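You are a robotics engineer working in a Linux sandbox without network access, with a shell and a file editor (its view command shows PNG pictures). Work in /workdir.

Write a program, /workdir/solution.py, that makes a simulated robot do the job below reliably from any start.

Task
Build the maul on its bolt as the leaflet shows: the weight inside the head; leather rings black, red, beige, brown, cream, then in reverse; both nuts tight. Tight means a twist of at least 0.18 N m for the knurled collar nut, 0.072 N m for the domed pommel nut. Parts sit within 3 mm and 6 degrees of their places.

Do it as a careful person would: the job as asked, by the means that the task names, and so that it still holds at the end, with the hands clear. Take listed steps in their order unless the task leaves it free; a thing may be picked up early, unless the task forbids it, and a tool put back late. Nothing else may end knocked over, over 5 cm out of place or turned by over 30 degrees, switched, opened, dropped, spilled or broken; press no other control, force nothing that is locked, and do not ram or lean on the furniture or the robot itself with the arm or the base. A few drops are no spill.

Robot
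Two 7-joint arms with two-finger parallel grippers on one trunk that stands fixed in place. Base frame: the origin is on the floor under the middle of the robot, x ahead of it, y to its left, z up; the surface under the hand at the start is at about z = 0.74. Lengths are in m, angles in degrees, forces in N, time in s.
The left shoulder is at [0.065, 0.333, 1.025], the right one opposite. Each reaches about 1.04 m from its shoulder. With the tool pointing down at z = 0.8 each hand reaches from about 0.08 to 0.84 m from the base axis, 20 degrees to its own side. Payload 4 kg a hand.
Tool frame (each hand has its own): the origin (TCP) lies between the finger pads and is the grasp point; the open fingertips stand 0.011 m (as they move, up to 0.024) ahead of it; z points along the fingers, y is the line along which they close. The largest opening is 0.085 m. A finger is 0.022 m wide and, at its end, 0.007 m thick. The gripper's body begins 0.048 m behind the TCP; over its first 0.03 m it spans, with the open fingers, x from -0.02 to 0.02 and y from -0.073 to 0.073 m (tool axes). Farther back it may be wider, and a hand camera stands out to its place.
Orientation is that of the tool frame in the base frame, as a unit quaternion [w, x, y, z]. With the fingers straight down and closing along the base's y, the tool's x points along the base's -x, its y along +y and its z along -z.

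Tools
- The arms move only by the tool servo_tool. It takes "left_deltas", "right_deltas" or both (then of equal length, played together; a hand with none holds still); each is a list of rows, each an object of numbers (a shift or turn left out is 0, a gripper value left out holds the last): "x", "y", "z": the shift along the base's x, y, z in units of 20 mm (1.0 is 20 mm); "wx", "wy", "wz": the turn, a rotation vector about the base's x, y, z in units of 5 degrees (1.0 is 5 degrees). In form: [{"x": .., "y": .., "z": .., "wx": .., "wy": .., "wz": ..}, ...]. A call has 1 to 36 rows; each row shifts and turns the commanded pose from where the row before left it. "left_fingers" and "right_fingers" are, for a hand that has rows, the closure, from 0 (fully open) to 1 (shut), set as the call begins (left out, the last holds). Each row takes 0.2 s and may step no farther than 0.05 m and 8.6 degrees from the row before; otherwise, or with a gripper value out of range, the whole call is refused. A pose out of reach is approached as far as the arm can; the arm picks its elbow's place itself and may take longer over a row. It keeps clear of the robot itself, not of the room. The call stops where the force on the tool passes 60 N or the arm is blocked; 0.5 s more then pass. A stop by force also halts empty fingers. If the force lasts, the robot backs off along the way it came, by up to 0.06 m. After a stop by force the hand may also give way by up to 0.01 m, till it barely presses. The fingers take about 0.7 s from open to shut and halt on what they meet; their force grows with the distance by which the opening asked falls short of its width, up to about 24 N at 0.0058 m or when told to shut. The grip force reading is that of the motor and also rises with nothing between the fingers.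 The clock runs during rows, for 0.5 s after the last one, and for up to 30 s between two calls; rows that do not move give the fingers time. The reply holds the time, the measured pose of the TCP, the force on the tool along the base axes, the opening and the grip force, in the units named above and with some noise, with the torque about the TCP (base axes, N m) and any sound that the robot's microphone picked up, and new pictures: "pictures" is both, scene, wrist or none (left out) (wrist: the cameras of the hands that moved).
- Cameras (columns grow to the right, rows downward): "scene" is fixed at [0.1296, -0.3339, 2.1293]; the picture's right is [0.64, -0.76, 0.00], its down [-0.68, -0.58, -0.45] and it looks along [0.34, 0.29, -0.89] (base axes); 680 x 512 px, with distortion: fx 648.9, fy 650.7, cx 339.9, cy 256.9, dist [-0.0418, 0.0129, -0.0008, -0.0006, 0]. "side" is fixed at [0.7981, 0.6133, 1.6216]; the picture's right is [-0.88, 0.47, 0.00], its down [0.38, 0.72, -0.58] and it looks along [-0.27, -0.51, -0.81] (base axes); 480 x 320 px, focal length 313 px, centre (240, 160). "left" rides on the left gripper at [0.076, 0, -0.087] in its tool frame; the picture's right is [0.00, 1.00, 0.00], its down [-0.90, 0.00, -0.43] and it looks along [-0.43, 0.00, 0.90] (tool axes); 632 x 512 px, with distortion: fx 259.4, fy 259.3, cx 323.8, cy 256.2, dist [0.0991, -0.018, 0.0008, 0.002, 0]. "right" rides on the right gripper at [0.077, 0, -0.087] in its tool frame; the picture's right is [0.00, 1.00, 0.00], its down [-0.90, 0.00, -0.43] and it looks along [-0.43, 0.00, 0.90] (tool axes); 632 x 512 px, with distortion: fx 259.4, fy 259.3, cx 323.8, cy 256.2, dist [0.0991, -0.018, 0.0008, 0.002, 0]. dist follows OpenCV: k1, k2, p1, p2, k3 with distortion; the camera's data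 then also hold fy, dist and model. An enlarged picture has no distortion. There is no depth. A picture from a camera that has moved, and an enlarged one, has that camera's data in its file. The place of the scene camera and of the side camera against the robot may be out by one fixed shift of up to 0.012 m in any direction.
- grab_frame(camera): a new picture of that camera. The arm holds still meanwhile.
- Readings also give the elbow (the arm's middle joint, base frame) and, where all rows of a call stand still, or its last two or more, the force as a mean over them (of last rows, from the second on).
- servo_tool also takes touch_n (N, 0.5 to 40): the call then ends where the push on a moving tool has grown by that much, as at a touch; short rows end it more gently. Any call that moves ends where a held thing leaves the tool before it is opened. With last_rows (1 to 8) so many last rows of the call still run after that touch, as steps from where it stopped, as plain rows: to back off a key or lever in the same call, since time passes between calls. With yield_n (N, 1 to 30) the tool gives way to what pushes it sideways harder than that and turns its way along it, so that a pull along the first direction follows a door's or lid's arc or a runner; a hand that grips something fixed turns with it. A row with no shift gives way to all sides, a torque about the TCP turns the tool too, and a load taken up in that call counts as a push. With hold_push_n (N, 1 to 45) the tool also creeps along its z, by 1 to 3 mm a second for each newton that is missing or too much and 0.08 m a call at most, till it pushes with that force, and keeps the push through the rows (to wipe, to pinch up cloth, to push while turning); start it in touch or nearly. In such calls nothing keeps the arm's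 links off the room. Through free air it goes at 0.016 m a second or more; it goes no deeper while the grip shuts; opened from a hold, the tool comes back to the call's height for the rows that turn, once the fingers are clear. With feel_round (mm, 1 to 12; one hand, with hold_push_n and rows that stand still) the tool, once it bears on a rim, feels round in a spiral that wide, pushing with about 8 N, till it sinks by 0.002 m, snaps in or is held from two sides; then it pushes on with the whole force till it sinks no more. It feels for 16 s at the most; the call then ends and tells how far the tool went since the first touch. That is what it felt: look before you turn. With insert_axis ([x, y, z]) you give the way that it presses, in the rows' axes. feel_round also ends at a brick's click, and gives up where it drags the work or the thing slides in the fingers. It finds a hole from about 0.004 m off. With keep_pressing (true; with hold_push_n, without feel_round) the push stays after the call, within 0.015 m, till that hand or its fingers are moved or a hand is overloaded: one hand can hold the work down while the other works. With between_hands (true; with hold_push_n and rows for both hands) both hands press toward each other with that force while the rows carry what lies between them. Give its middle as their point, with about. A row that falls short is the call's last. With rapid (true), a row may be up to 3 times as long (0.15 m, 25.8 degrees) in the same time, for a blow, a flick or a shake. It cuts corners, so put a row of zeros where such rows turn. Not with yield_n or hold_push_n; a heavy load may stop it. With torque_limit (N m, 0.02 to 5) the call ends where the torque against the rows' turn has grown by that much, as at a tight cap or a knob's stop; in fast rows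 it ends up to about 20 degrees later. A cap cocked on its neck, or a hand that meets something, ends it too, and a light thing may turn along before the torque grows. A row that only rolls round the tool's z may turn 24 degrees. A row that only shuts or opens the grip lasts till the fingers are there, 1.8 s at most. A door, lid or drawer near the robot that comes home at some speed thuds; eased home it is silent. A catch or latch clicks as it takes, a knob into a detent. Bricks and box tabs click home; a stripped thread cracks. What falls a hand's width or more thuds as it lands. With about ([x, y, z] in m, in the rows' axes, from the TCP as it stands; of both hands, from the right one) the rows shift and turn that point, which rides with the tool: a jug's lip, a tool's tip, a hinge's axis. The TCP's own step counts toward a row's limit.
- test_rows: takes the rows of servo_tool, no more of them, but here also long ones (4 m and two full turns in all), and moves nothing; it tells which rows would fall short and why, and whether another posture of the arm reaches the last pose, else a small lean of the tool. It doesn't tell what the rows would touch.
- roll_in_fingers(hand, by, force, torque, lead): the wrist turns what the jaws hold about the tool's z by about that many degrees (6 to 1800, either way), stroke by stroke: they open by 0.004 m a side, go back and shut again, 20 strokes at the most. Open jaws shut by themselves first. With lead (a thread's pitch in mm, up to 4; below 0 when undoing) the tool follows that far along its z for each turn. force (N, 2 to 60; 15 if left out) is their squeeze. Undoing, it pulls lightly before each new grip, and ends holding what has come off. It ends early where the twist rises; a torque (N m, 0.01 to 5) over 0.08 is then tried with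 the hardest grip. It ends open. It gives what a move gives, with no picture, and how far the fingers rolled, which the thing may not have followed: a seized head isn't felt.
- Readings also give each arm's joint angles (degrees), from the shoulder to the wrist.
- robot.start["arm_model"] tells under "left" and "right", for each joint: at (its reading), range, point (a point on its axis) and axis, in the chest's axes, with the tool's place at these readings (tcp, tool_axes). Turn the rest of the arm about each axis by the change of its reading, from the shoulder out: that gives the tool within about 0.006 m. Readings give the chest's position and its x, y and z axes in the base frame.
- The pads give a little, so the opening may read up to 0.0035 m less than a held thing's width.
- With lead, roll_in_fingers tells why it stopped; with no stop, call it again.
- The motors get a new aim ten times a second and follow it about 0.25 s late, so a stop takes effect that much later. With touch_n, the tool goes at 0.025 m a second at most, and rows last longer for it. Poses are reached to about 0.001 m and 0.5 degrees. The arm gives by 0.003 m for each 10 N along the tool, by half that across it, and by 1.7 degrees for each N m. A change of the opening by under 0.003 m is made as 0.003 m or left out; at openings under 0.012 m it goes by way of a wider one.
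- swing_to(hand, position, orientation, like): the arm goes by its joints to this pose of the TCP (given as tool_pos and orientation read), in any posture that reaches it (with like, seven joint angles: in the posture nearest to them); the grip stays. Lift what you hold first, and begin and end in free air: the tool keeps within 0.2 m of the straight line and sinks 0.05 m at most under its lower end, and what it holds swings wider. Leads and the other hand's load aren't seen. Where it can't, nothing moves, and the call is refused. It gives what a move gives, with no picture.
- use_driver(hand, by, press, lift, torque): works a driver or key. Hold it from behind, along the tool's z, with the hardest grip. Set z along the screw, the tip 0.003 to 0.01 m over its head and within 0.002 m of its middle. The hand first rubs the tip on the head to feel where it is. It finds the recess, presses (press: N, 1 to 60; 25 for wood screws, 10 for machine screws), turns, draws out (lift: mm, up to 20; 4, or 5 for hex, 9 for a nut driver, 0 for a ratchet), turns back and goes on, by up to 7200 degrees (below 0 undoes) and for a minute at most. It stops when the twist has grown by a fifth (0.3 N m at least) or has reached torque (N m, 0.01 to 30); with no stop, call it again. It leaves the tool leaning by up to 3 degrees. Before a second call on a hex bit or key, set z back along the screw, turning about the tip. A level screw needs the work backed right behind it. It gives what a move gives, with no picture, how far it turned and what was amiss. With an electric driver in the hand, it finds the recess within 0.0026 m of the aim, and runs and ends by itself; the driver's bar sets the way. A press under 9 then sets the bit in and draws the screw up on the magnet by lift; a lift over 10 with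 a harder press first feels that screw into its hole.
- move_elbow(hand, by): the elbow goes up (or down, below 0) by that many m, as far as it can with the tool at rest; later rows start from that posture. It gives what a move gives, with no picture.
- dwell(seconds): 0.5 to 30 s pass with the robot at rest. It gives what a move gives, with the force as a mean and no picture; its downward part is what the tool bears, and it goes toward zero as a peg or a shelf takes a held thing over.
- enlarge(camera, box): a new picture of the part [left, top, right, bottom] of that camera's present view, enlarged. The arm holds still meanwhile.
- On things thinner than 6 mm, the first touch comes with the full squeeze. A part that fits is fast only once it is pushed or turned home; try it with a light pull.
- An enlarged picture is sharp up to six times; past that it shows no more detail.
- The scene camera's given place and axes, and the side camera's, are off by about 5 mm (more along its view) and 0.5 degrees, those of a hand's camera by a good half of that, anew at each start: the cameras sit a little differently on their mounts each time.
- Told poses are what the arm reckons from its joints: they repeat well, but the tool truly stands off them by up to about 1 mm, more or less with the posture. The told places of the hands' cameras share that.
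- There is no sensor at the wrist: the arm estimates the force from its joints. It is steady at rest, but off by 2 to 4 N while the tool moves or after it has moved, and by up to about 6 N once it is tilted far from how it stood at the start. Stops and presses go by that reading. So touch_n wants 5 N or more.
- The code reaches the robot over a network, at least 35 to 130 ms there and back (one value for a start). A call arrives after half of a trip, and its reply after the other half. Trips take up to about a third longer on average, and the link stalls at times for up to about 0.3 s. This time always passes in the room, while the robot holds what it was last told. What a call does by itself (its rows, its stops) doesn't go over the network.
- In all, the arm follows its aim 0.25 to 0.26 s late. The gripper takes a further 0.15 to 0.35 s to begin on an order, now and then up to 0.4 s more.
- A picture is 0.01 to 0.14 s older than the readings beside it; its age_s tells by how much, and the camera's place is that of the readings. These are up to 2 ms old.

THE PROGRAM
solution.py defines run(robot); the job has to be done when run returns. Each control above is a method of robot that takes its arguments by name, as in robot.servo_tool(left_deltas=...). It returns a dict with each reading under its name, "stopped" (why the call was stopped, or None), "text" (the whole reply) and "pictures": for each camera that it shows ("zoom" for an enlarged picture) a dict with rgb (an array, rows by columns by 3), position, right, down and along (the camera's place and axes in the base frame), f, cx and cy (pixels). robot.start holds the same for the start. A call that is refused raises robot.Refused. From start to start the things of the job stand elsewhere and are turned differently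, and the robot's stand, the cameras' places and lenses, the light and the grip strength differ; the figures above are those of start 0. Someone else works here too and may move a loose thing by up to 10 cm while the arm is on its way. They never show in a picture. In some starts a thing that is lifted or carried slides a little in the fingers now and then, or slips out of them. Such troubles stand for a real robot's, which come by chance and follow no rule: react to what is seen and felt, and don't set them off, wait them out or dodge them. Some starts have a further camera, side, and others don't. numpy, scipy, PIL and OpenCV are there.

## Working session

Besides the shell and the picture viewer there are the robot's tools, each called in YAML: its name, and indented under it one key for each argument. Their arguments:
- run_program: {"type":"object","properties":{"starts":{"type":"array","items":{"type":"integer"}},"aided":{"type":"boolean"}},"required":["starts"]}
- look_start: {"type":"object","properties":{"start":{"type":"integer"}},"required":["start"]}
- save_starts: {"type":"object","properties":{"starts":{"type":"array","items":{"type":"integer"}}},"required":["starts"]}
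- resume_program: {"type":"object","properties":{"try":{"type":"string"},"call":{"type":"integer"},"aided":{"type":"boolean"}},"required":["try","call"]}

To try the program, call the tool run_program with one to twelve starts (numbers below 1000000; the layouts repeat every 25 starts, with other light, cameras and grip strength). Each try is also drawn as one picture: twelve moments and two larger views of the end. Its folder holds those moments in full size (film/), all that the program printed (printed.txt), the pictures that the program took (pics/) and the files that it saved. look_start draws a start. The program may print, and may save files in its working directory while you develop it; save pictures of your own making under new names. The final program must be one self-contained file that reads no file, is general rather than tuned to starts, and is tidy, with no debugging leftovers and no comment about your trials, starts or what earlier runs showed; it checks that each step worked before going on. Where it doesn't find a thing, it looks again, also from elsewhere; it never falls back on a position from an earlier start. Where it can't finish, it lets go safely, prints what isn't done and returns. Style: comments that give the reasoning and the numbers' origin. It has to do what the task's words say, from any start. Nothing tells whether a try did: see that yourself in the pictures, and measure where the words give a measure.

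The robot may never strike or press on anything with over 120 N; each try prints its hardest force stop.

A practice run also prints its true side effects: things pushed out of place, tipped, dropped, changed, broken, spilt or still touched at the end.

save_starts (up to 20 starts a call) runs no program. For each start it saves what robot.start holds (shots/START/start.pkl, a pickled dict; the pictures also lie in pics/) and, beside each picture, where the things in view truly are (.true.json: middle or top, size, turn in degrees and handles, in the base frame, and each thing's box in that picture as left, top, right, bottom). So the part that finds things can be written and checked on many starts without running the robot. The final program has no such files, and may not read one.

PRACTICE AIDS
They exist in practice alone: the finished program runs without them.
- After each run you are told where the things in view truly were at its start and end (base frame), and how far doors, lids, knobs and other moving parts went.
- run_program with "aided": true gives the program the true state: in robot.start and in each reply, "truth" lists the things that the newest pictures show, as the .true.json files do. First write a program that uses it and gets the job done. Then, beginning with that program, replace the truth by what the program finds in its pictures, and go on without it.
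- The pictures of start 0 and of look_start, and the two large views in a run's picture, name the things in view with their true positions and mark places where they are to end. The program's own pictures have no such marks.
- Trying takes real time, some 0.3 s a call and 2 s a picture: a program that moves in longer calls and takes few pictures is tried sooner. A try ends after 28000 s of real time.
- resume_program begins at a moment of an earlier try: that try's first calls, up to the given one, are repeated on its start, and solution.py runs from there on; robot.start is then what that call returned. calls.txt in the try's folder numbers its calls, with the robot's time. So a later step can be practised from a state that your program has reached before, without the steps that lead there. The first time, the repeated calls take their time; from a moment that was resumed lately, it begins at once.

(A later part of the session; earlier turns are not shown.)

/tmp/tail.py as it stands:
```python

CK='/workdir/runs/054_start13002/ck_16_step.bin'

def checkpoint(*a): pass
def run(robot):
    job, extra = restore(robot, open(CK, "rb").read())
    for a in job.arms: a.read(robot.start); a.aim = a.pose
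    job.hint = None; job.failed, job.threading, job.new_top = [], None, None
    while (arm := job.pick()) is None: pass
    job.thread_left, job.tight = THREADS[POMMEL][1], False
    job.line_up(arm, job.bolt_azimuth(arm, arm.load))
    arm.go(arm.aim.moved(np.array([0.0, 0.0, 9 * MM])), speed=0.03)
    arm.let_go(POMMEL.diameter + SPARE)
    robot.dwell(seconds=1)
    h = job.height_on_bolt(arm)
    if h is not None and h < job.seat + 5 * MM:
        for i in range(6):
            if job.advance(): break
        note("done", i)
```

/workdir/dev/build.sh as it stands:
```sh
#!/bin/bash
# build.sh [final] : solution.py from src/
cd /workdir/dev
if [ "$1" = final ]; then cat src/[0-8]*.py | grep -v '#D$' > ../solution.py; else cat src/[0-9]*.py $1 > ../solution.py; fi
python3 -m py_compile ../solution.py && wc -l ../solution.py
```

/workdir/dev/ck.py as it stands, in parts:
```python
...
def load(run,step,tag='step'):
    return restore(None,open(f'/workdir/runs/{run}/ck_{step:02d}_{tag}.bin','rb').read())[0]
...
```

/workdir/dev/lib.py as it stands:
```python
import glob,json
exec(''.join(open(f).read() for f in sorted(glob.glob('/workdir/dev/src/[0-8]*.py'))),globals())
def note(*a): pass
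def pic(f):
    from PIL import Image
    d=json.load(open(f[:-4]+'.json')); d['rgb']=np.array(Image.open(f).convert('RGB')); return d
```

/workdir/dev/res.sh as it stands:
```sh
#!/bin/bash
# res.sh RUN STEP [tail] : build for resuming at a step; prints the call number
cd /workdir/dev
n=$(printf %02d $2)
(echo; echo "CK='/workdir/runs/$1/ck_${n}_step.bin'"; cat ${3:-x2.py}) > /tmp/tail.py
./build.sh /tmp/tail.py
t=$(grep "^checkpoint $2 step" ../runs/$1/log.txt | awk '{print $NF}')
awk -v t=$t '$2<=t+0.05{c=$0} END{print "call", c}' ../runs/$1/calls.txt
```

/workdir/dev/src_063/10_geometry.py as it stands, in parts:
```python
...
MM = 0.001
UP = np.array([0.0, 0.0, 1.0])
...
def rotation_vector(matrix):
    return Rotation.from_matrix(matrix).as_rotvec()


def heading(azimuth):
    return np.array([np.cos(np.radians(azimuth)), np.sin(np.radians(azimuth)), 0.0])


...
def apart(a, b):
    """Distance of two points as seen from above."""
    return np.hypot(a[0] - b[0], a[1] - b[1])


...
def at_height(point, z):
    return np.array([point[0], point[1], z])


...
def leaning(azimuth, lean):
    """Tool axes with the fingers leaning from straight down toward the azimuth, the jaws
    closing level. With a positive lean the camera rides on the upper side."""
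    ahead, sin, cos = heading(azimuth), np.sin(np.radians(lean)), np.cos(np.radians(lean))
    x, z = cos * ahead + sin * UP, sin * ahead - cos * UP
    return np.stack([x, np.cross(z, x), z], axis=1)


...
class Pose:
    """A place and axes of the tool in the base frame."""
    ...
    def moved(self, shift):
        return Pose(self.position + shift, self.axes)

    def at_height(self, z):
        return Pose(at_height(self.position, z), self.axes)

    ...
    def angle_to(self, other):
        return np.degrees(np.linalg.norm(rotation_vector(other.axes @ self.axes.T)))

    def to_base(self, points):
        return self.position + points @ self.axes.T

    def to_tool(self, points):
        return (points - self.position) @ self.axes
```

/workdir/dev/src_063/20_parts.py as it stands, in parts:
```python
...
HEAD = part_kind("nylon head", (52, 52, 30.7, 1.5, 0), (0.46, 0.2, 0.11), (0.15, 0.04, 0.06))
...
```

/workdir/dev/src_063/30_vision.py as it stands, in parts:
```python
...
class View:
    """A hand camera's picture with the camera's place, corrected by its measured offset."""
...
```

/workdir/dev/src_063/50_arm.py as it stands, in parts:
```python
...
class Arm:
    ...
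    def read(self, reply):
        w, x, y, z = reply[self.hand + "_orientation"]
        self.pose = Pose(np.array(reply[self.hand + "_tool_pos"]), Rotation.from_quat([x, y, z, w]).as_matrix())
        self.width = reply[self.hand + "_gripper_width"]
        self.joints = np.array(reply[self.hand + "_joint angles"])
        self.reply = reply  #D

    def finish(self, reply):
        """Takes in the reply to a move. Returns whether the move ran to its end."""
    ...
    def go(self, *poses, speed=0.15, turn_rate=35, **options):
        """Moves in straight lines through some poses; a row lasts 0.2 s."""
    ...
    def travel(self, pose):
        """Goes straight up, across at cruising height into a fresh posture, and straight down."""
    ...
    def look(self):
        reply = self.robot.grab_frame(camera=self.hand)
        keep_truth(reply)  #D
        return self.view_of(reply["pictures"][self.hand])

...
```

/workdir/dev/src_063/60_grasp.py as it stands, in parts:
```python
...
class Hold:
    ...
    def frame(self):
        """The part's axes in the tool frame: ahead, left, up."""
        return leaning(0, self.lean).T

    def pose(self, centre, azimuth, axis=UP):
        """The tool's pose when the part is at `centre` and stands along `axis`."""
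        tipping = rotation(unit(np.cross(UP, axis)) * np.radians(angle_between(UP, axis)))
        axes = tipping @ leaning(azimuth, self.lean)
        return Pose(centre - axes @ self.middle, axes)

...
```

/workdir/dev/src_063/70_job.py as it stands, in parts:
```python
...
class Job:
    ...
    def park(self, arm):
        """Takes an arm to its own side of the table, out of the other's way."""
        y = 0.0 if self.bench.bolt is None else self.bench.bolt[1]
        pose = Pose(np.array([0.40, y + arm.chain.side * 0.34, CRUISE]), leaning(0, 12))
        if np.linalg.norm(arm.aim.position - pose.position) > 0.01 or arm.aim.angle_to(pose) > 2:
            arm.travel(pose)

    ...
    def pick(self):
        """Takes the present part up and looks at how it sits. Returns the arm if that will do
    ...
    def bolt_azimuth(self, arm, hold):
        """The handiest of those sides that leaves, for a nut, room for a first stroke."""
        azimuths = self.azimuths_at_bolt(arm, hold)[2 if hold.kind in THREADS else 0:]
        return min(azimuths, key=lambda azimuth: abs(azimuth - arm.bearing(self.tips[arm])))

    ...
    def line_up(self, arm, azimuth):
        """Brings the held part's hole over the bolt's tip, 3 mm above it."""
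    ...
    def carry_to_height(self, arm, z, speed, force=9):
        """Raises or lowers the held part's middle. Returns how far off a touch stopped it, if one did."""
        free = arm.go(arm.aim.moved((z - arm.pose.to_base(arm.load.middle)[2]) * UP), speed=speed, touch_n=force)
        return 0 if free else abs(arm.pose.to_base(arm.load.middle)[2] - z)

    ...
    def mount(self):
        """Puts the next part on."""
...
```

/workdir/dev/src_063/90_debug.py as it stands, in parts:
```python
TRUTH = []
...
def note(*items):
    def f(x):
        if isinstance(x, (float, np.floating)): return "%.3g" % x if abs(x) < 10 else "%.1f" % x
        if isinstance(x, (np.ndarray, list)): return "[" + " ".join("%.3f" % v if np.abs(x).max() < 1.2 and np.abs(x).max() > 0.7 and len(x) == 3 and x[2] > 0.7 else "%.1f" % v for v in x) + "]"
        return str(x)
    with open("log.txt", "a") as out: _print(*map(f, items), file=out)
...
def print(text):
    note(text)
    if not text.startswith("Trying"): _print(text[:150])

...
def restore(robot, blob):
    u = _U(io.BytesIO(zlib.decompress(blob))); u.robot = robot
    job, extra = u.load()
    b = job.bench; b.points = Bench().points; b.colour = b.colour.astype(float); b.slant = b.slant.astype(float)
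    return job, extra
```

View /workdir/view/j.png

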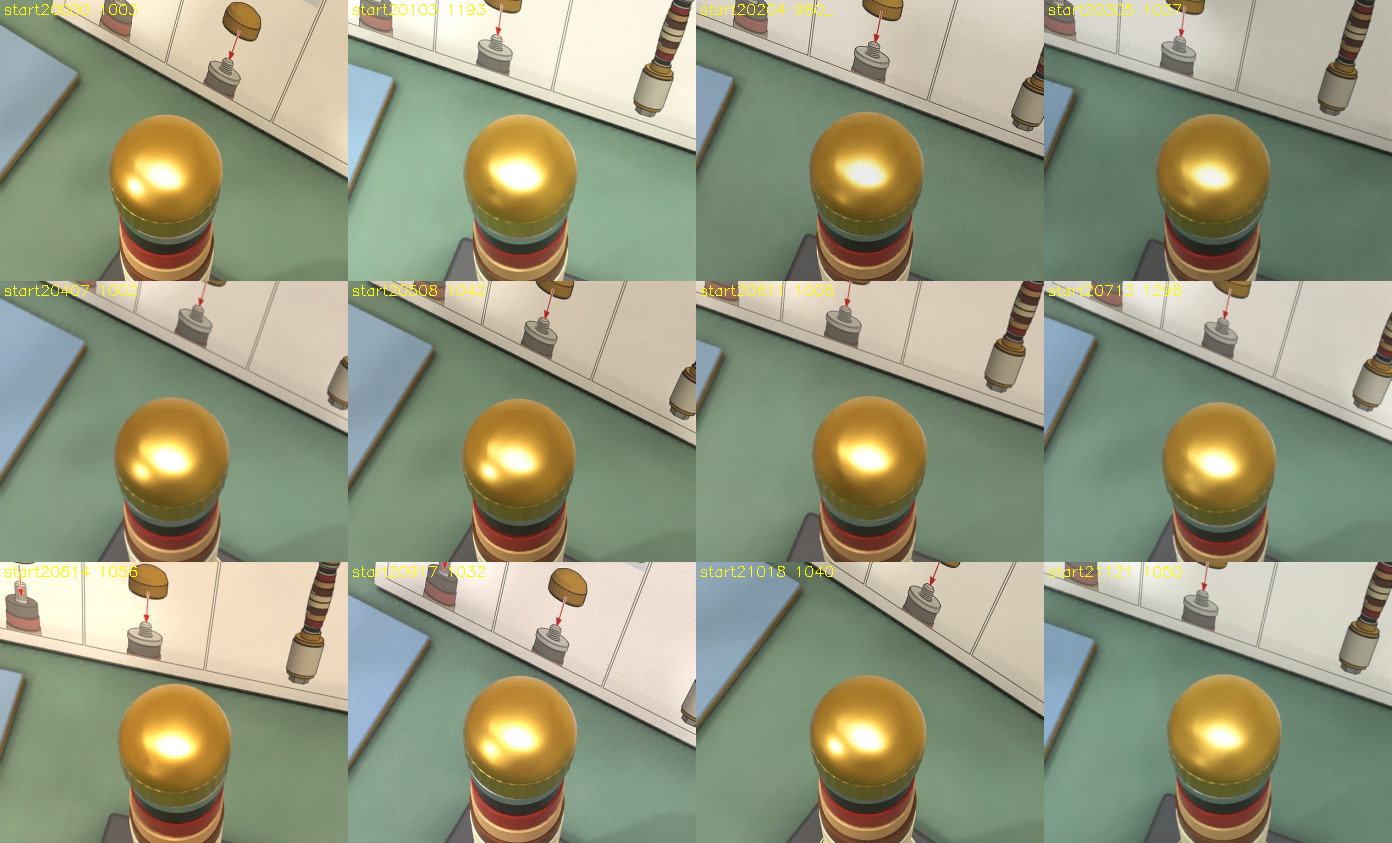

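```bash
cd /workdir/runs; awk '/^=====/{s=$2} s==4' 063_start20103/log.txt | grep -v "miss\|^identify\|closer\|foot\|torque grew\|^stroke" | cut -c1-150 | head -48; echo; awk '/^=====/{s=$2} s==2' 063_start20713/log.txt | grep -v "miss\|^identify\|closer\|foot\|short 0 " | sed 's/the force on the tool changed by as much as was asked; the commanded pose now li/touch/' | cut -c1-130 | head -70
```

```text
===== 4 collar nut 309.6 64.6
checkpoint 4 step t 309.6
final [615.2 157.8 754.5] 0 0.839 
grasp left az 0 lean 50 roll 2.78e-17 overhang -1.5
in hand [1.2 -0.0 0.7] 49.6 0.848 w 0.032 
left STOP stopped (left hand): the held thing left the tool; the commanded pose is now the measured one [0.634 -0.015 1.054] [-3.6 -5.3 -0.4]
TEXT heard: thud
Trying again: the collar nut slipped out of the fingers.
final [647.8 -23.3 746.4] 0 0.873 
grasp left az -15.0 lean 50 roll 0 overhang -1.5
in hand [-0.3 0.0 -0.2] 50.1 0.866 w 0.032 
left STOP stopped in row 4 (left hand): the held thing left the tool; the commanded pose is now the measured one [0.640 -0.015 0.919] [-0.8 2.1 1.5]
Trying again: the collar nut slipped out of the fingers.
final [638.8 -32.0 756.4] 89.7 0.76 
grasp left az 76.9 lean 90 roll 0.259 overhang 5
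set down at [0.500 -0.028 0.756] lean 90 side True
final [498.8 -22.5 755.7] 89.5 0.733 
grasp left az -115.3 lean 50 roll 1.88e-16 overhang -1.5
in hand [-0.9 -0.0 -0.3] 49.5 0.804 w 0.032 
line up [-0.0 0.0 0.0] 49.4 0.877 tip [0.1 -0.3 0.0] 0.865
  lowered 956.5 short 0 F [-0.3 1.8 1.3] 
  lowered 849.0 short 0 F [-2.2 2.0 1.1] 
  lowered 845.0 short 0 F [-2.0 3.0 1.2] 
on bolt [-0.592 0.468 0.826] 0.605 
checkpoint 4 screw t 500.9
lift to thread -3 -0.3 
set down at [0.368 0.092 0.756] lean 42 side True
final [365.9 86.5 756.2] 90.0 0.885 
grasp left az -114.2 lean 90 roll -7.97e-17 overhang 5
set down at [0.500 -0.028 0.756] lean 90 side True
final [499.8 -30.4 756.0] 89.2 0.794 
grasp left az 64.8 lean 50 roll 0.259 overhang 3.27
in hand [-0.7 -0.0 0.6] 50.9 0.842 w 0.032 
line up [-0.0 0.0 -0.0] 50.8 0.821 tip [-0.2 -0.1 0.0] 0.921
  lowered 956.5 short 0 F [-0.6 3.5 1.9] 
  lowered 849.0 short 0 F [0.9 2.1 0.8] 
left STOP stopped in row 3 (left hand): the force on the tool changed by as much as was asked; the commanded pose now li [0.613 -0.111 0.861] [1.0 1.8
  lowered 845.0 short 2.4 F [1.0 1.8 0.2] 
on bolt [-0.3 0.7 12.6] 0.685 
checkpoint 4 screw t 650.2
on bolt [-0.080 0.689 0.966] 0.599 

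===== 2 nylon head 202.0 43.4
checkpoint 2 step t 202.0
final [703.7 282.6 774.6] 0 0.665 
grasp left az 0 lean 50 roll 0 overhang -21.5
in hand [-1.3 0.0 -0.8] 50.2 0.7 w 0.0512 
line up [0.0 -0.0 -0.0] 50.2 0.696 tip [0.1 0.1 -0.0] 0.759
left STOP stopped in row 3 (left hand): touch [0.621 -0.064 0.864] [-0.9 -2.0 1.1]
  lowered 796.7 short 49.2 F [-0.9 -2.0 1.1] 
line up [-0.3 0.0 -5.5] 52.2 0.661 tip [-0.2 0.2 0.0] 0.698
left STOP stopped in row 3 (left hand): touch [0.621 -0.063 0.870] [-1.3 -1.9 0.8]
  lowered 796.7 short 50.5 F [-1.3 -1.9 0.8] 
line up [-0.3 -0.0 -0.2] 54.1 0.669 tip [-0.2 -0.3 0.0] 0.81
left STOP stopped in row 4 (left hand): touch [0.620 -0.064 0.869] [0.0 -1.0 1.6]
  lowered 796.7 short 49.7 F [0.0 -1.0 1.6] 
line up [-0.6 -0.0 0.3] 57.3 0.679 tip [0.3 0.3 0.0] 0.768
left STOP stopped in row 7 (left hand): touch [0.620 -0.061 0.876] [-1.3 0.5 2.2]
  lowered 842.6 short 10.9 F [-1.3 0.5 2.2] 
Trying again: the nylon head does not go down the bolt.
set down at [0.494 0.012 0.766] lean 57.3 side False
left STOP stopped in row 5 (left hand): the held thing left the tool; the commanded pose is now the measured one [0.486 0.018 0.80
Trying again: the nylon head slipped out of the fingers.
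final [448.6 49.3 766.0] 89.9 0.75 
grasp left az -0.619 lean 90 roll 3.83e-17 overhang -15.0
set down at [0.456 0.164 0.766] lean 90 side True
final [455.4 168.5 766.0] 89.8 0.904 
grasp left az 64.4 lean 50 roll -5.96e-17 overhang -21.5
in hand [0.6 0.0 -2.7] 49.9 0.596 w 0.0512 
line up [-0.1 -0.0 -0.0] 50.1 0.683 tip [0.1 -0.3 -0.0] 0.785
left STOP stopped in row 4 (left hand): touch [0.621 -0.065 0.866] [0.5 0.1 -0.5]
  lowered 796.7 short 49.1 F [0.5 0.1 -0.5] 
line up [-0.964 -0.019 0.765] 57.2 0.692 tip [-0.5 0.4 0.0] 0.782
left STOP stopped in row 3 (left hand): touch [0.618 -0.062 0.864] [-1.8 -1.5 0.3]
  lowered 796.7 short 49.8 F [-1.8 -1.5 0.3] 
line up [-0.4 -0.0 0.3] 60.0 0.721 tip [0.1 -0.2 0.0] 0.79
Trying again: the nylon head has shifted in the fingers.
set down at [0.478 0.024 0.766] lean 57.2 side False
final [480.2 26.0 766.7] 0 0.716 
grasp left az 0 lean 50 roll -5.55e-17 overhang -21.5
in hand [-0.5 -0.0 -0.6] 50.0 0.73 w 0.0516 
line up [0.0 -0.0 -0.1] 50.0 0.694 tip [0.1 -0.4 -0.0] 0.702
left STOP stopped in row 4 (left hand): touch [0.620 -0.064 0.864] [-0.5 -1.0 0.2]
  lowered 796.7 short 49.7 F [-0.5 -1.0 0.2] 
line up [-0.7 -0.0 0.6] 55.6 0.691 tip [0.3 0.0 0.0] 0.75
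left STOP stopped in row 3 (left hand): touch [0.620 -0.062 0.864] [-0.3 0.2 3.1]
  lowered 796.7 short 50.7 F [-0.3 0.2 3.1] 
line up [-0.2 -0.0 0.2] 58.0 0.714 tip [0.3 0.5 0.0] 0.723
Trying again: the nylon head has shifted in the fingers.
set down at [0.442 0.120 0.766] lean 55.6 side False
swing refused 3 [35.0 28.1 0.0 94.4 -1.3 2.4 1.6] [-10.1 19.2 -2.0 109.7 -57.6 73.9 126.5]
final [444.3 120.1 766.6] 0 0.706 
grasp left az -60.0 lean 50 roll -8.67e-19 overhang -21.5
in hand [-0.2 -0.0 -0.4] 49.9 0.731 w 0.0516 
line up [0.0 0.0 -0.1] 49.9 0.701 tip [-0.1 -0.1 0.0] 0.766
left STOP stopped in row 4 (left hand): touch [0.620 -0.064 0.864] [0.5 0.6 -1.0]
  lowered 796.7 short 49.8 F [0.5 0.6 -1.0] 
line up [-0.9 0.0 -3.1] 52.3 0.69 tip [-0.0 0.4 -0.0] 0.786
left STOP stopped in row 3 (left hand): touch [0.620 -0.062 0.868] [-0.6 0.2 3.7]
  lowered 796.7 short 51.0 F [-0.6 0.2 3.7] 
line up [-0.3 -0.0 0.2] 54.6 0.667 tip [-0.1 -0.5 0.0] 0.793
on bolt [-0.0 1.2 0.3] 0.652 
```

```bash
cd /workdir/runs; for d in 04[3-9]_* 05[1-4]_* 063_*; do [ -f $d/log.txt ] && awk -v d=$d '/^=====/{s=$2} s==2 && /^grasp/{h=$2} s==2 && /^line up/{gsub(/[\[\]]/,""); o=o" "h"L"$6} s==2 && /lowered/ && $4>1.5{o=o" STOP@"int($2+$4); n++} END{if(o!="") print d, o}' $d/log.txt; done | awk '{n++} /STOP/{m++; print} END{print m" of "n}' | sed 's/leftL/L/g; s/rightL/R/g' | cut -c1-260; echo; for d in 04[3-9]_* 05[1-4]_* 063_*; do [ -f $d/log.txt ] && awk -v d=$d '/^=====/{s=$2} s!=2 && /lowered/ && $4>1.5{print s, "STOP@"int($2+$4)}' $d/log.txt; done | sort | uniq -c | sort -k2 -n | head -30
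```

```text
043_start11  L49.7 STOP@852 L50.1
043_start13  L50.2 STOP@845 L50.2 STOP@847 L50.7
046_start92  L49.8 STOP@844 L52.6
054_start13419  L49.9 STOP@846 L55.4
063_start20713  L50.2 STOP@845 L52.2 STOP@847 L54.1 STOP@846 L57.3 STOP@853 L50.1 STOP@845 L57.2 STOP@846 L60.0 L50.0 STOP@846 L55.6 STOP@847 L58.0 L49.9 STOP@846 L52.3 STOP@847 L54.6
063_start20814  L49.8 STOP@845 L50.8 STOP@847 L51.1 STOP@847 L51.1
6 of 54

      1 1 STOP@977
      1 3 STOP@837
      1 3 STOP@838
      2 3 STOP@839
      2 4 STOP@846
      2 4 STOP@847
```

```bash
cd /workdir/dev; cat > x17.py <<'E'

def checkpoint(*a): pass
def run(robot):
    job, extra = restore(robot, open(CK, "rb").read())
    for a in job.arms: a.read(robot.start); a.aim = a.pose
    job.hint = job.tall[HEAD].centre; job.failed, job.threading, job.new_top = [], None, None
    while (arm := job.pick()) is None: pass
    az = job.bolt_azimuth(arm, arm.load)
    job.line_up(arm, az)
    note("az", az, "tip", job.tips[arm] * 1000)
    job.carry_to_height(arm, 0.9765, 0.008)
    job.carry_to_height(arm, 0.851, 0.025)
    def show(tag):
        arm.read(robot.dwell(seconds=0.5))
        F = np.array(arm.reply["left_wrist_force"]); frame = np.array([heading(az), heading(az + 90), UP])
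        mouth = arm.pose.to_base(arm.load.middle - 0.026 * arm.load.frame[:, 2])
        note(tag, "mouth-tip", frame @ (mouth - at_height(job.tips[arm], 0.822)) * 1000, "F", frame @ F, "pose-aim", frame @ (arm.pose.position - arm.aim.position) * 1000)
    def truth():
        arm.look()
        for t in TRUTH:
            if t["centre"][2] > 0.762 and apart(np.array(t["centre"]), job.tips[arm]) < 0.02: note("  ", t["name"], str(t["centre"]), t.get("tilt"))
        note("   believed", arm.pose.to_base(arm.load.middle) * 1000)
    show("start"); truth()
    for i in range(9):
        arm.go(arm.aim.moved(-1 * MM * UP), speed=0.005)
        show("down")
    truth()
    r = robot.servo_tool(left_deltas=[{"x": 0}] * 3, hold_push_n=9, feel_round=3, insert_axis=[0, 0, -1])
    arm.finish(r); arm.aim = arm.pose
    show("felt"); truth()
E
./res.sh 063_start20713 2 x17.py
```

```text
1904 ../solution.py
call 127 202.0 s servo_tool
```

resume_program:
  try: "063_start20713"
  call: 127
  aided: true

```text
start 20713: the program ran to its end; ended at 264 s after 48 calls; force stops 0; side effects: maul head is still touched; picture: runs/064_start20713/film.png
truly, at the start (base frame, m): brass head plate middle [0.626, 0.288, 0.759], turned -88.0 degrees; nylon head middle [0.702, 0.28, 0.774], turned 166.0 degrees; brass head plate middle [0.719, 0.212, 0.759], turned -88.0 degrees; steel weight middle [0.605, 0.224, 0.774], turned -64.0 degrees; black leather ring middle [0.322, -0.369, 0.745], turned 7.0 degrees; red leather ring middle [0.349, 0.096, 0.745], turned -174.0 degrees; beige leather ring middle [0.668, -0.222, 0.751], turned 20.0 degrees; brown leather ring middle [0.603, 0.133, 0.753], turned 167.0 degrees; cream leather ring middle [0.582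, -0.269, 0.753], turned -92.0 degrees; cream leather ring middle [0.488, 0.305, 0.752], turned 104.0 degrees; brown leather ring middle [0.546, -0.463, 0.753], turned 30.0 degrees; beige leather ring middle [0.721, -0.223, 0.751], turned -21.0 degrees; red leather ring middle [0.537, -0.353, 0.753], turned 94.0 degrees; black leather ring middle [0.53, 0.093, 0.753], turned 130.0 degrees; butt washer middle [0.621, -0.434, 0.758], turned -90.0 degrees; knurled collar nut middle [0.699, 0.077, 0.751], turned 139.0 degrees
truly, at the end (base frame, m): brass head plate middle [0.626, 0.288, 0.759], turned -88.0 degrees; nylon head middle [0.626, -0.07, 0.797], turned 136.0 degrees; brass head plate middle [0.626, -0.07, 0.767], turned -64.0 degrees; steel weight middle [0.626, -0.07, 0.796], turned -88.0 degrees; black leather ring middle [0.322, -0.369, 0.745], turned 7.0 degrees; red leather ring middle [0.349, 0.096, 0.745], turned -174.0 degrees; beige leather ring middle [0.668, -0.222, 0.751], turned 20.0 degrees; brown leather ring middle [0.603, 0.133, 0.753], turned 167.0 degrees; cream leather ring middle [0.582, -0.269, 0.753], turned -92.0 degrees; cream leather ring middle [0.488, 0.305, 0.752], turned 104.0 degrees; brown leather ring middle [0.546, -0.463, 0.753], turned 30.0 degrees; beige leather ring middle [0.721, -0.223, 0.751], turned -21.0 degrees; red leather ring middle [0.537, -0.353, 0.753], turned 94.0 degrees; black leather ring middle [0.53, 0.093, 0.753], turned 130.0 degrees; butt washer middle [0.621, -0.434, 0.758], turned -90.0 degrees; knurled collar nut middle [0.699, 0.077, 0.751], turned 139.0 degrees
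```

```bash
cd /workdir; grep -v "miss \|^identify\|closer\|foot" runs/064_start20713/log.txt | cut -c1-220
```

```text
final [703.8 282.8 774.5] 0 0.675 {err 1.8 2.8 0.5 tilt 0 yaw 166.0}
grasp left az 0 lean 50 roll 0 overhang -21.5
in hand [-1.4 0.0 -0.8] 49.8 0.7 w 0.0512 {err 1.9 1.8 1.1 tilt 0 yaw 167.0}
line up [0.0 -0.0 -0.1] 49.8 0.696 tip [-0.2 0.1 0.0] 0.69
az -35.4 tip [627.2 -68.3 955.5]
start mouth-tip [0.0 0.6 4.5] F [1.4 0.0 1.7] pose-aim [-0.0 0.6 0.6]
   nylon head [0.628, -0.068, 0.852] 0
   brass head plate [0.625, -0.07, 0.767] 0
   steel weight [0.626, -0.07, 0.796] 0
   believed [629.7 -66.5 852.9]
down mouth-tip [0.1 0.7 3.1] F [1.6 0.5 1.6] pose-aim [-0.0 0.7 0.2]
down mouth-tip [0.2 0.7 2.0] F [1.5 0.5 0.9] pose-aim [0.1 0.7 0.1]
down mouth-tip [0.120 0.643 0.771] F [0.710 0.382 0.800] pose-aim [0.0 0.6 -0.1]
down mouth-tip [0.1 0.5 -0.4] F [0.5 0.5 0.5] pose-aim [0.0 0.5 -0.3]
down mouth-tip [-0.3 -0.3 -0.6] F [0.6 0.4 0.3] pose-aim [-0.4 -0.3 0.5]
down mouth-tip [-0.3 -0.7 -1.3] F [0.7 -0.1 2.5] pose-aim [-0.391 -0.663 0.800]
down mouth-tip [-0.2 -0.6 -1.4] F [-0.4 -0.9 3.8] pose-aim [-0.2 -0.5 1.7]
down mouth-tip [-0.1 -0.7 -1.4] F [-1.2 -1.0 5.2] pose-aim [-0.2 -0.6 2.7]
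down mouth-tip [-0.1 -1.0 -1.7] F [-1.3 -1.1 5.9] pose-aim [-0.2 -0.8 3.4]
   nylon head [0.627, -0.069, 0.846] 0
   brass head plate [0.626, -0.07, 0.767] 0
   steel weight [0.626, -0.07, 0.796] 0
   believed [628.8 -67.7 846.9]
left STOP stopped in row 3 (left hand): it sank and bears again, or is held from two sides; the commanded pose is now th [0.618 -0.066 0.814] [-0.5 -0.7 1.7]
TEXT the left tool went since the first touch: [-0.0019, -0.0015, -0.0497]
felt mouth-tip [0.9 -1.6 -51.3] F [0.4 -0.1 1.7] pose-aim [0.0 0.0 0.1]
   nylon head [0.626, -0.07, 0.797] 2
   brass head plate [0.626, -0.07, 0.767] 0
   steel weight [0.626, -0.07, 0.796] 1
   believed [628.0 -69.0 797.5]
```

```bash
cd /workdir/dev; cat > t27.py <<'E'
import sys
from ck import *
for run in sys.argv[1:]:
    out = []
    for step in (1, 2, 3, 6, 7, 12, 15):
        try: job = load(run, step)
        except Exception: continue
        arm = job.threading
        if arm is None: continue
        p = arm.pose; arm.read(arm.reply); r = arm.pose
        out.append("%s %s %.2f" % (arm.hand[0], np.round((p.position - r.position) @ r.axes * 1000, 1), p.angle_to(r)))
    print(run, "mount", np.round(job.left.mount.position * 1000, 1), np.round(job.right.mount.position * 1000, 1), "off", np.round(job.left.offset * 1000, 1), np.round(job.right.offset * 1000, 1)); print("    ", " | ".join(out), flush=True)
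E
OMP_NUM_THREADS=1 python3 t27.py 063_start20713 054_start13419 063_start20814 063_start20000 063_start20204; sed -n 14,56p src/30_vision.py; sed -n 152,175p src/30_vision.py
```

```text
063_start20713 mount [ 75.9   0.9 -87.5] [ 75.6   0.3 -86.7] off [-3.3 -3.7  2.5] [ 2.3 -1.9  3.3]
     l [ 1.2 -2.3  0.4] 0.22 | l [ 1.2 -2.3  0.5] 0.11 | l [ 0.9 -2.3  0.4] 0.24 | r [ 1.6 -0.5  0.9] 0.10 | l [ 0.5 -2.1  0.4] 0.19 | l [ 1.  -2.4  0.5] 0.25 | l [ 0.9 -2.3  0.4] 0.15
054_start13419 mount [ 75.5   0.  -87.3] [ 76.1  -0.2 -86.6] off [ 0.3 -1.8  2.2] [-0.9 -0.2  5.7]
     l [ 1.6 -0.9  0.9] 0.13 | l [ 2.1 -1.   0.4] 0.14 | l [ 1.9 -0.5  0.9] 0.21
063_start20814 mount [ 75.7   0.9 -87.2] [ 75.2   0.2 -86.5] off [-0.8 -2.7  5.4] [-0.2  1.5  3.3]
     l [ 1.1 -2.   0.1] 0.12 | l [ 1.  -2.3 -0. ] 0.22 | l [ 1.  -2.2  0.1] 0.15 | l [ 1.  -2.1  0.3] 0.21 | l [ 0.9 -2.1 -0. ] 0.20 | r [1.5 0.1 0.6] 0.23 | r [ 1.1 -0.1  0.6] 0.26
063_start20000 mount [ 75.8  -0.1 -87.5] [ 76.   -0.5 -86.4] off [ 0.1  2.1 -1.7] [-1.   0.4  4.4]
     l [ 1.7 -0.   0.8] 0.24 | l [1.6 0.1 0.5] 0.10 | l [1.1 0.4 0.7] 0.13 | l [1.7 0.2 0.7] 0.18 | l [1.7 0.2 0.7] 0.12 | l [1.7 0.  0.7] 0.26 | r [-0.1  1.5  0. ] 0.22
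063_start20204 mount [ 77.   -0.4 -87.5] [ 76.7  -0.3 -86.4] off [-3.4  1.5  6.7] [-1.5  2.  -4.2]
     l [-1.3  1.2  0.1] 0.12 | l [-0.5  1.1  0.6] 0.09 | l [-0.2  1.4  0.1] 0.17 | l [0.1 1.3 0.2] 0.15 | l [-0.4  1.4  0.3] 0.21 | r [-0.6  0.2 -0.3] 0.05 | r [-0.3  0.7 -0.2] 0.11


class View:
    """A hand camera's picture with the camera's place, corrected by its measured offset."""

    def __init__(self, picture, offset=np.zeros(3)):
        self.axes = np.array([picture["right"], picture["down"], picture["along"]], float)
        self.eye = np.array(picture["position"]) + offset @ self.axes
        self.focal = np.array([picture["f"], picture.get("fy", picture["f"])])
        self.middle = np.array([picture["cx"], picture["cy"]])
        self.lens = picture.get("dist")
        self.rgb = cv2.GaussianBlur(picture["rgb"].astype(np.float32), (0, 0), 0.8)

    def project(self, points):
        local = (points - self.eye) @ self.axes.T
        flat = local[..., :2] / np.maximum(local[..., 2:], 1e-3)
        if self.lens is not None:
            k1, k2, p1, p2 = self.lens[:4]
            x, y = flat[..., 0], flat[..., 1]
            r2 = np.minimum(x * x + y * y, 3.0)     # the polynomial folds back outside the picture
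            gain = 1 + k1 * r2 + k2 * r2 * r2
            flat = np.stack([x * gain + 2 * p1 * x * y + p2 * (r2 + 2 * x * x),
                             y * gain + 2 * p2 * x * y + p1 * (r2 + 2 * y * y)], axis=-1)
        return flat * self.focal + self.middle

    def sample(self, pixels, image=None):
        """Values at a 2-D array of pixel positions; NaN outside the picture."""
        pixels = pixels.astype(np.float32)
        return cv2.remap(self.rgb if image is None else image, pixels[..., 0], pixels[..., 1],
                         cv2.INTER_LINEAR, borderValue=(np.nan,) * 4)

    def pixels_per_metre(self, point):
        return self.focal[0] / ((point - self.eye) @ self.axes[2])


# What counts as an edge, as weights on the step (inner side less outer side) in brightness,
# redness and blueness. The first row counts in that direction only, the second in either.
ANY_EDGE = np.array([[0, 0, 0], [1, 1.5, 1]])
REDDER = np.array([[0, 2.5, 0], [0, 0, 0]])
REDDER_OR_SHADED = np.array([[0, 2.5, 0], [0.7, 0, 0]])
BRIGHTER = np.array([[1.5, 0, 0], [0, 0, 0]])




def camera_offset(view, tool):
    """Where the camera truly sits, less its told place, along the picture's axes.

    The told place is out by some 3 mm. The open fingertips are always in view and their
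    size is given by the task, so their outline shows the error.
    """
    tip, corner = fingertip(FULL_OPEN), 3.5 * MM
    arc = np.linspace(0, np.pi / 2, 7)
    half = [(0.011 - corner * (1 - np.cos(a)), tip - corner * (1 - np.sin(a))) for a in arc]
    half.append((0.011, tip - 0.03))
    pads = [np.array([[s * x, side * (FULL_OPEN / 2 + y), z] for x, z in half for s in (1, -1)
                      for y in (0, 6.5 * MM)]) for side in (1, -1)]

    def fingertips(centre, _):
        edges = joined([outline_edges(view, centre + pad @ tool.axes.T, REDDER, 200) for pad in pads])
        return some(edges, (edges[0] - centre) @ tool.axes[:, 2] > tip - 0.009)

    guesses = [Fit(tool.position + depth * view.axes[2], UP) for depth in np.arange(-6, 7, 3) * MM]
    fit = max((fit_edges(view, fingertips, guess, 5 * MM, 0.01, reach)
               for guess in guesses for reach in (4 * MM, 1.5 * MM)), key=lambda fit: fit.score)
    return view.axes @ (tool.position - fit.centre), fit.score
```

```bash
cd /workdir/runs; for d in 063_start20713 054_start13419 063_start20204; do for f in 000_left 001_left 000_right 002_right; do python3 -c "
import json,sys; d=json.load(open('$d/pics/$f.json')); print('$d $f', d['position'], d['right'], d['along'], d.get('age_s'))"; done; done; ls ../shots | head -30 | tr '\n' ' '; cd ../dev; cat > t28.py <<'E'
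from lib import *
import pickle
for s in sorted(glob.glob('/workdir/shots/*/start.pkl'))[:8]:
    st = pickle.load(open(s, 'rb')); o = []
    for h in ('left', 'right'):
        w, x, y, z = st[h + '_orientation']; p = Pose(np.array(st[h + '_tool_pos']), Rotation.from_quat([x, y, z, w]).as_matrix())
        o.append(np.round(p.to_tool(np.array(st['pictures'][h]['position'])) * 1000, 1))
    print(s.split('/')[-2], *o)
E
python3 t28.py
```

```text
063_start20713 000_left [0.4105, 0.2429, 1.1405] [-0.0, 1.0, 0.0006] [0.431, 0.0005, -0.9023] 0.048
063_start20713 001_left [0.4105, 0.243, 1.1405] [0.0002, 1.0, 0.0006] [0.4313, 0.0004, -0.9022] 0.042
063_start20713 000_right [0.3705, -0.1129, 1.1795] [0.0, 1.0, 0.0007] [0.4323, 0.0006, -0.9017] 0.023
063_start20713 002_right [0.3705, -0.1127, 1.1795] [-0.0006, 1.0, 0.0011] [0.4323, 0.0012, -0.9017] 0.043
054_start13419 000_left [0.3267, 0.2225, 1.2377] [-0.0012, 1.0, 0.0001] [0.431, 0.0006, -0.9024] 0.03
054_start13419 001_left [0.3267, 0.2226, 1.2377] [-0.0019, 1.0, 0.0004] [0.4311, 0.0012, -0.9023] 0.044
054_start13419 000_right [0.3712, -0.108, 1.1423] [-0.0006, 1.0, 0.0002] [0.4316, 0.0004, -0.9021] 0.042
054_start13419 002_right [0.3711, -0.1077, 1.1423] [-0.0016, 1.0, 0.0006] [0.4316, 0.0012, -0.9021] 0.026
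063_start20204 000_left [0.3361, 0.2019, 1.1718] [-0.0009, 1.0, -0.0015] [0.4325, -0.0009, -0.9017] 0.078
063_start20204 001_left [0.336, 0.2019, 1.1719] [-0.0017, 1.0, -0.0016] [0.4322, -0.0007, -0.9018] 0.078
063_start20204 000_right [0.3603, -0.1434, 1.1751] [0.0012, 1.0, 0.0004] [0.4308, -0.0001, -0.9024] 0.098
063_start20204 002_right [0.3603, -0.1434, 1.1751] [0.0015, 1.0, 0.0002] [0.4303, -0.0005, -0.9027] 0.072
0 1 10 11 12 13 14 15 16 17 18 19 2 20 21 22 23 24 3 4 5 6 7 8 9 0 [ 76.7   0.5 -87.2] [ 76.1   0.4 -86.3]
1 [ 75.8   0.7 -87.1] [ 75.7   0.4 -86.6]
10 [ 75.8  -0.7 -87.3] [ 76.   -0.9 -86.3]
11 [ 75.3   0.  -87.3] [ 75.8  -0.2 -86.5]
12 [ 76.3   1.1 -87.1] [ 75.7   0.8 -86.4]
13 [ 75.9  -0.9 -87.3] [ 76.5  -1.  -86.3]
14 [ 76.4  -1.1 -86.9] [ 76.3  -0.5 -86.6]
15 [ 76.4   1.  -87.5] [ 75.7   0.7 -86.4]
```

```bash
cd /workdir/dev; cat > x18.py <<'E'

def run(robot):
    job = Job(robot)
    for arm in job.arms: job.park(arm)
    for arm in job.arms:
        s = arm.chain.side
        def show(tag):
            first = arm.pose
            arm.read(robot.dwell(seconds=0.5)); r = arm.pose
            v = View(robot.grab_frame(camera=arm.hand)["pictures"][arm.hand])
            m = Pose(r.to_tool(v.eye), r.axes.T @ v.axes.T)
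            note(arm.hand, tag, "mount %.1f %.1f %.1f" % tuple(m.position * 1000), "rot %.2f %.2f %.2f" % tuple(np.degrees(rotation_vector(m.axes @ arm.mount.axes.T))), "base %.1f %.1f %.1f" % tuple(r.axes @ (m.position - arm.mount.position) * 1000), "settle %.1f" % (np.linalg.norm(first.position - r.position) * 1000), "pos-aim %.1f" % (np.linalg.norm(arm.aim.position - r.position) * 1000))
        note(arm.hand, "start mount", arm.mount.position * 1000)
        show("park")
        for x, y, z, az, lean in ((0.45, 0.25, 1.05, 0, 0), (0.56, 0.28, 1.05, 0, 28), (0.56, 0.28, 1.05, 60, 28), (0.56, 0.28, 1.05, -60, 28), (0.56, 0.28, 1.05, -120, 20), (0.56, 0.28, 0.9, 0, 50), (0.6, 0.1, 1.05, -35, 35), (0.6, 0.1, 0.9, -35, 35), (0.6, 0.1, 0.9, -35, 50), (0.75, 0.3, 0.9, 0, 50), (0.4, 0.3, 0.9, 0, 12)):
            try:
                arm.travel(Pose(np.array([x, s * y - 0.07 * (s < 0), z]), leaning(s * az, lean))); show(str((x, y, z, az, lean)))
            except Setback as e: note(e)
        job.park(arm)
E
./build.sh x18.py
```

```text
1891 ../solution.py
```

resume_program:
  try: "063_start20713"
  call: 2

```text
start 20713: the program ran to its end; ended at 176 s after 96 calls; force stops 0; side effects: none; picture: runs/065_start20713/film.png
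truly, at the start (base frame, m): brass head plate middle [0.626, 0.288, 0.759], turned -88.0 degrees; nylon head middle [0.702, 0.28, 0.774], turned 166.0 degrees; brass head plate middle [0.719, 0.212, 0.759], turned -88.0 degrees; steel weight middle [0.605, 0.224, 0.774], turned -64.0 degrees; black leather ring middle [0.322, -0.369, 0.745], turned 7.0 degrees; red leather ring middle [0.349, 0.096, 0.745], turned -174.0 degrees; beige leather ring middle [0.668, -0.222, 0.751], turned 20.0 degrees; brown leather ring middle [0.603, 0.133, 0.753], turned 167.0 degrees; cream leather ring middle [0.582, -0.269, 0.753], turned -92.0 degrees; cream leather ring middle [0.488, 0.305, 0.752], turned 104.0 degrees; brown leather ring middle [0.546, -0.463, 0.753], turned 30.0 degrees; beige leather ring middle [0.721, -0.223, 0.751], turned -21.0 degrees; red leather ring middle [0.537, -0.353, 0.753], turned 94.0 degrees; black leather ring middle [0.53, 0.093, 0.753], turned 130.0 degrees; butt washer middle [0.621, -0.434, 0.758], turned -90.0 degrees; knurled collar nut middle [0.699, 0.077, 0.751], turned 139.0 degrees
truly, at the end (base frame, m): brass head plate middle [0.626, 0.288, 0.759], turned -88.0 degrees; nylon head middle [0.702, 0.28, 0.774], turned 166.0 degrees; brass head plate middle [0.719, 0.212, 0.759], turned -88.0 degrees; steel weight middle [0.605, 0.224, 0.774], turned -64.0 degrees; black leather ring middle [0.322, -0.369, 0.745], turned 7.0 degrees; red leather ring middle [0.349, 0.096, 0.745], turned -174.0 degrees; beige leather ring middle [0.668, -0.222, 0.751], turned 20.0 degrees; brown leather ring middle [0.603, 0.133, 0.753], turned 167.0 degrees; cream leather ring middle [0.582, -0.269, 0.753], turned -92.0 degrees; cream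 leather ring middle [0.488, 0.305, 0.752], turned 104.0 degrees; brown leather ring middle [0.546, -0.463, 0.753], turned 30.0 degrees; beige leather ring middle [0.721, -0.223, 0.751], turned -21.0 degrees; red leather ring middle [0.537, -0.353, 0.753], turned 94.0 degrees; black leather ring middle [0.53, 0.093, 0.753], turned 130.0 degrees; butt washer middle [0.621, -0.434, 0.758], turned -90.0 degrees; knurled collar nut middle [0.699, 0.077, 0.751], turned 139.0 degrees
```

```bash
cd /workdir; grep -v "miss " runs/065_start20713/log.txt | cut -c1-160
```

```text
left start mount [76.0 0.8 -87.5]
left park mount 76.9 -1.1 -87.0 rot -0.03 0.14 0.07 base 1.0 2.0 -0.3 settle 0.1 pos-aim 0.5
left (0.45, 0.25, 1.05, 0, 0) mount 76.7 -0.8 -87.4 rot 0.03 0.12 0.13 base 0.6 1.6 -0.1 settle 0.5 pos-aim 0.4
left (0.56, 0.28, 1.05, 0, 28) mount 77.0 -0.6 -87.2 rot 0.15 0.12 0.06 base 1.0 1.4 0.2 settle 0.2 pos-aim 0.3
left (0.56, 0.28, 1.05, 60, 28) mount 77.4 0.0 -87.1 rot 0.04 0.16 0.13 base -0.0 1.7 0.3 settle 0.0 pos-aim 0.6
left (0.56, 0.28, 1.05, -60, 28) mount 76.2 -0.6 -87.4 rot 0.16 0.06 0.09 base 1.4 0.5 0.1 settle 0.1 pos-aim 0.3
left (0.56, 0.28, 1.05, -120, 20) mount 75.6 0.1 -87.8 rot 0.04 0.09 0.11 base 0.9 0.1 0.2 settle 0.2 pos-aim 0.5
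left (0.56, 0.28, 0.9, 0, 50) mount 77.1 -1.2 -86.5 rot 0.03 0.16 0.14 base 1.5 2.1 0.3 settle 0.3 pos-aim 0.3
left (0.6, 0.1, 1.05, -35, 35) mount 76.6 -1.3 -87.0 rot 0.04 0.04 0.05 base 1.8 1.3 -0.1 settle 0.2 pos-aim 0.3
left (0.6, 0.1, 0.9, -35, 35) mount 76.7 -1.0 -87.3 rot 0.13 0.06 0.08 base 1.7 1.1 0.3 settle 0.6 pos-aim 0.4
left (0.6, 0.1, 0.9, -35, 50) mount 76.9 -1.1 -87.0 rot 0.10 0.08 0.12 base 1.9 1.0 0.4 settle 0.5 pos-aim 0.3
left (0.75, 0.3, 0.9, 0, 50) mount 77.4 -0.9 -86.8 rot 0.10 0.09 0.12 base 1.4 1.8 0.6 settle 1.2 pos-aim 0.6
left (0.4, 0.3, 0.9, 0, 12) mount 77.1 -0.7 -87.3 rot 0.01 0.11 0.07 base 1.2 1.6 0.0 settle 0.4 pos-aim 0.4
right start mount [75.6 0.2 -86.7]
right park mount 76.7 0.0 -86.3 rot -0.02 0.12 0.09 base 1.1 0.2 -0.2 settle 1.1 pos-aim 0.5
right (0.45, 0.25, 1.05, 0, 0) mount 77.1 -0.4 -86.3 rot 0.00 0.05 -0.04 base 1.5 0.6 -0.4 settle 0.3 pos-aim 0.3
right (0.56, 0.28, 1.05, 0, 28) mount 76.7 -0.4 -85.8 rot -0.04 0.06 0.03 base 1.4 0.6 -0.3 settle 0.1 pos-aim 0.6
right (0.56, 0.28, 1.05, 60, 28) mount 75.8 -0.7 -86.6 rot 0.02 0.12 -0.03 base 0.9 0.3 0.0 settle 0.3 pos-aim 0.4
right (0.56, 0.28, 1.05, -60, 28) mount 77.1 0.4 -85.8 rot 0.02 -0.03 0.01 base 1.0 1.4 -0.0 settle 0.3 pos-aim 0.5
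right (0.56, 0.28, 1.05, -120, 20) mount 76.3 1.0 -86.2 rot -0.12 0.01 0.00 base 0.3 1.0 -0.2 settle 0.3 pos-aim 0.7
right (0.56, 0.28, 0.9, 0, 50) mount 76.4 -0.4 -86.2 rot 0.05 0.08 0.03 base 0.9 0.5 0.3 settle 0.4 pos-aim 0.1
right (0.6, 0.1, 1.05, -35, 35) mount 76.6 -0.2 -86.2 rot -0.06 0.16 -0.02 base 0.7 0.9 0.2 settle 0.1 pos-aim 0.2
right (0.6, 0.1, 0.9, -35, 35) mount 76.8 0.2 -86.3 rot -0.06 0.07 -0.03 base 1.0 0.6 0.3 settle 0.5 pos-aim 0.6
right (0.6, 0.1, 0.9, -35, 50) mount 76.6 0.2 -85.7 rot -0.02 -0.00 0.00 base 1.2 0.8 0.2 settle 0.1 pos-aim 0.9
right (0.75, 0.3, 0.9, 0, 50) mount 76.6 -0.4 -85.8 rot 0.07 0.13 0.04 base 1.3 0.6 0.1 settle 0.6 pos-aim 0.8
right (0.4, 0.3, 0.9, 0, 12) mount 77.1 -0.3 -86.4 rot 0.06 0.01 -0.03 base 1.5 0.5 0.1 settle 0.1 pos-aim 0.4
```

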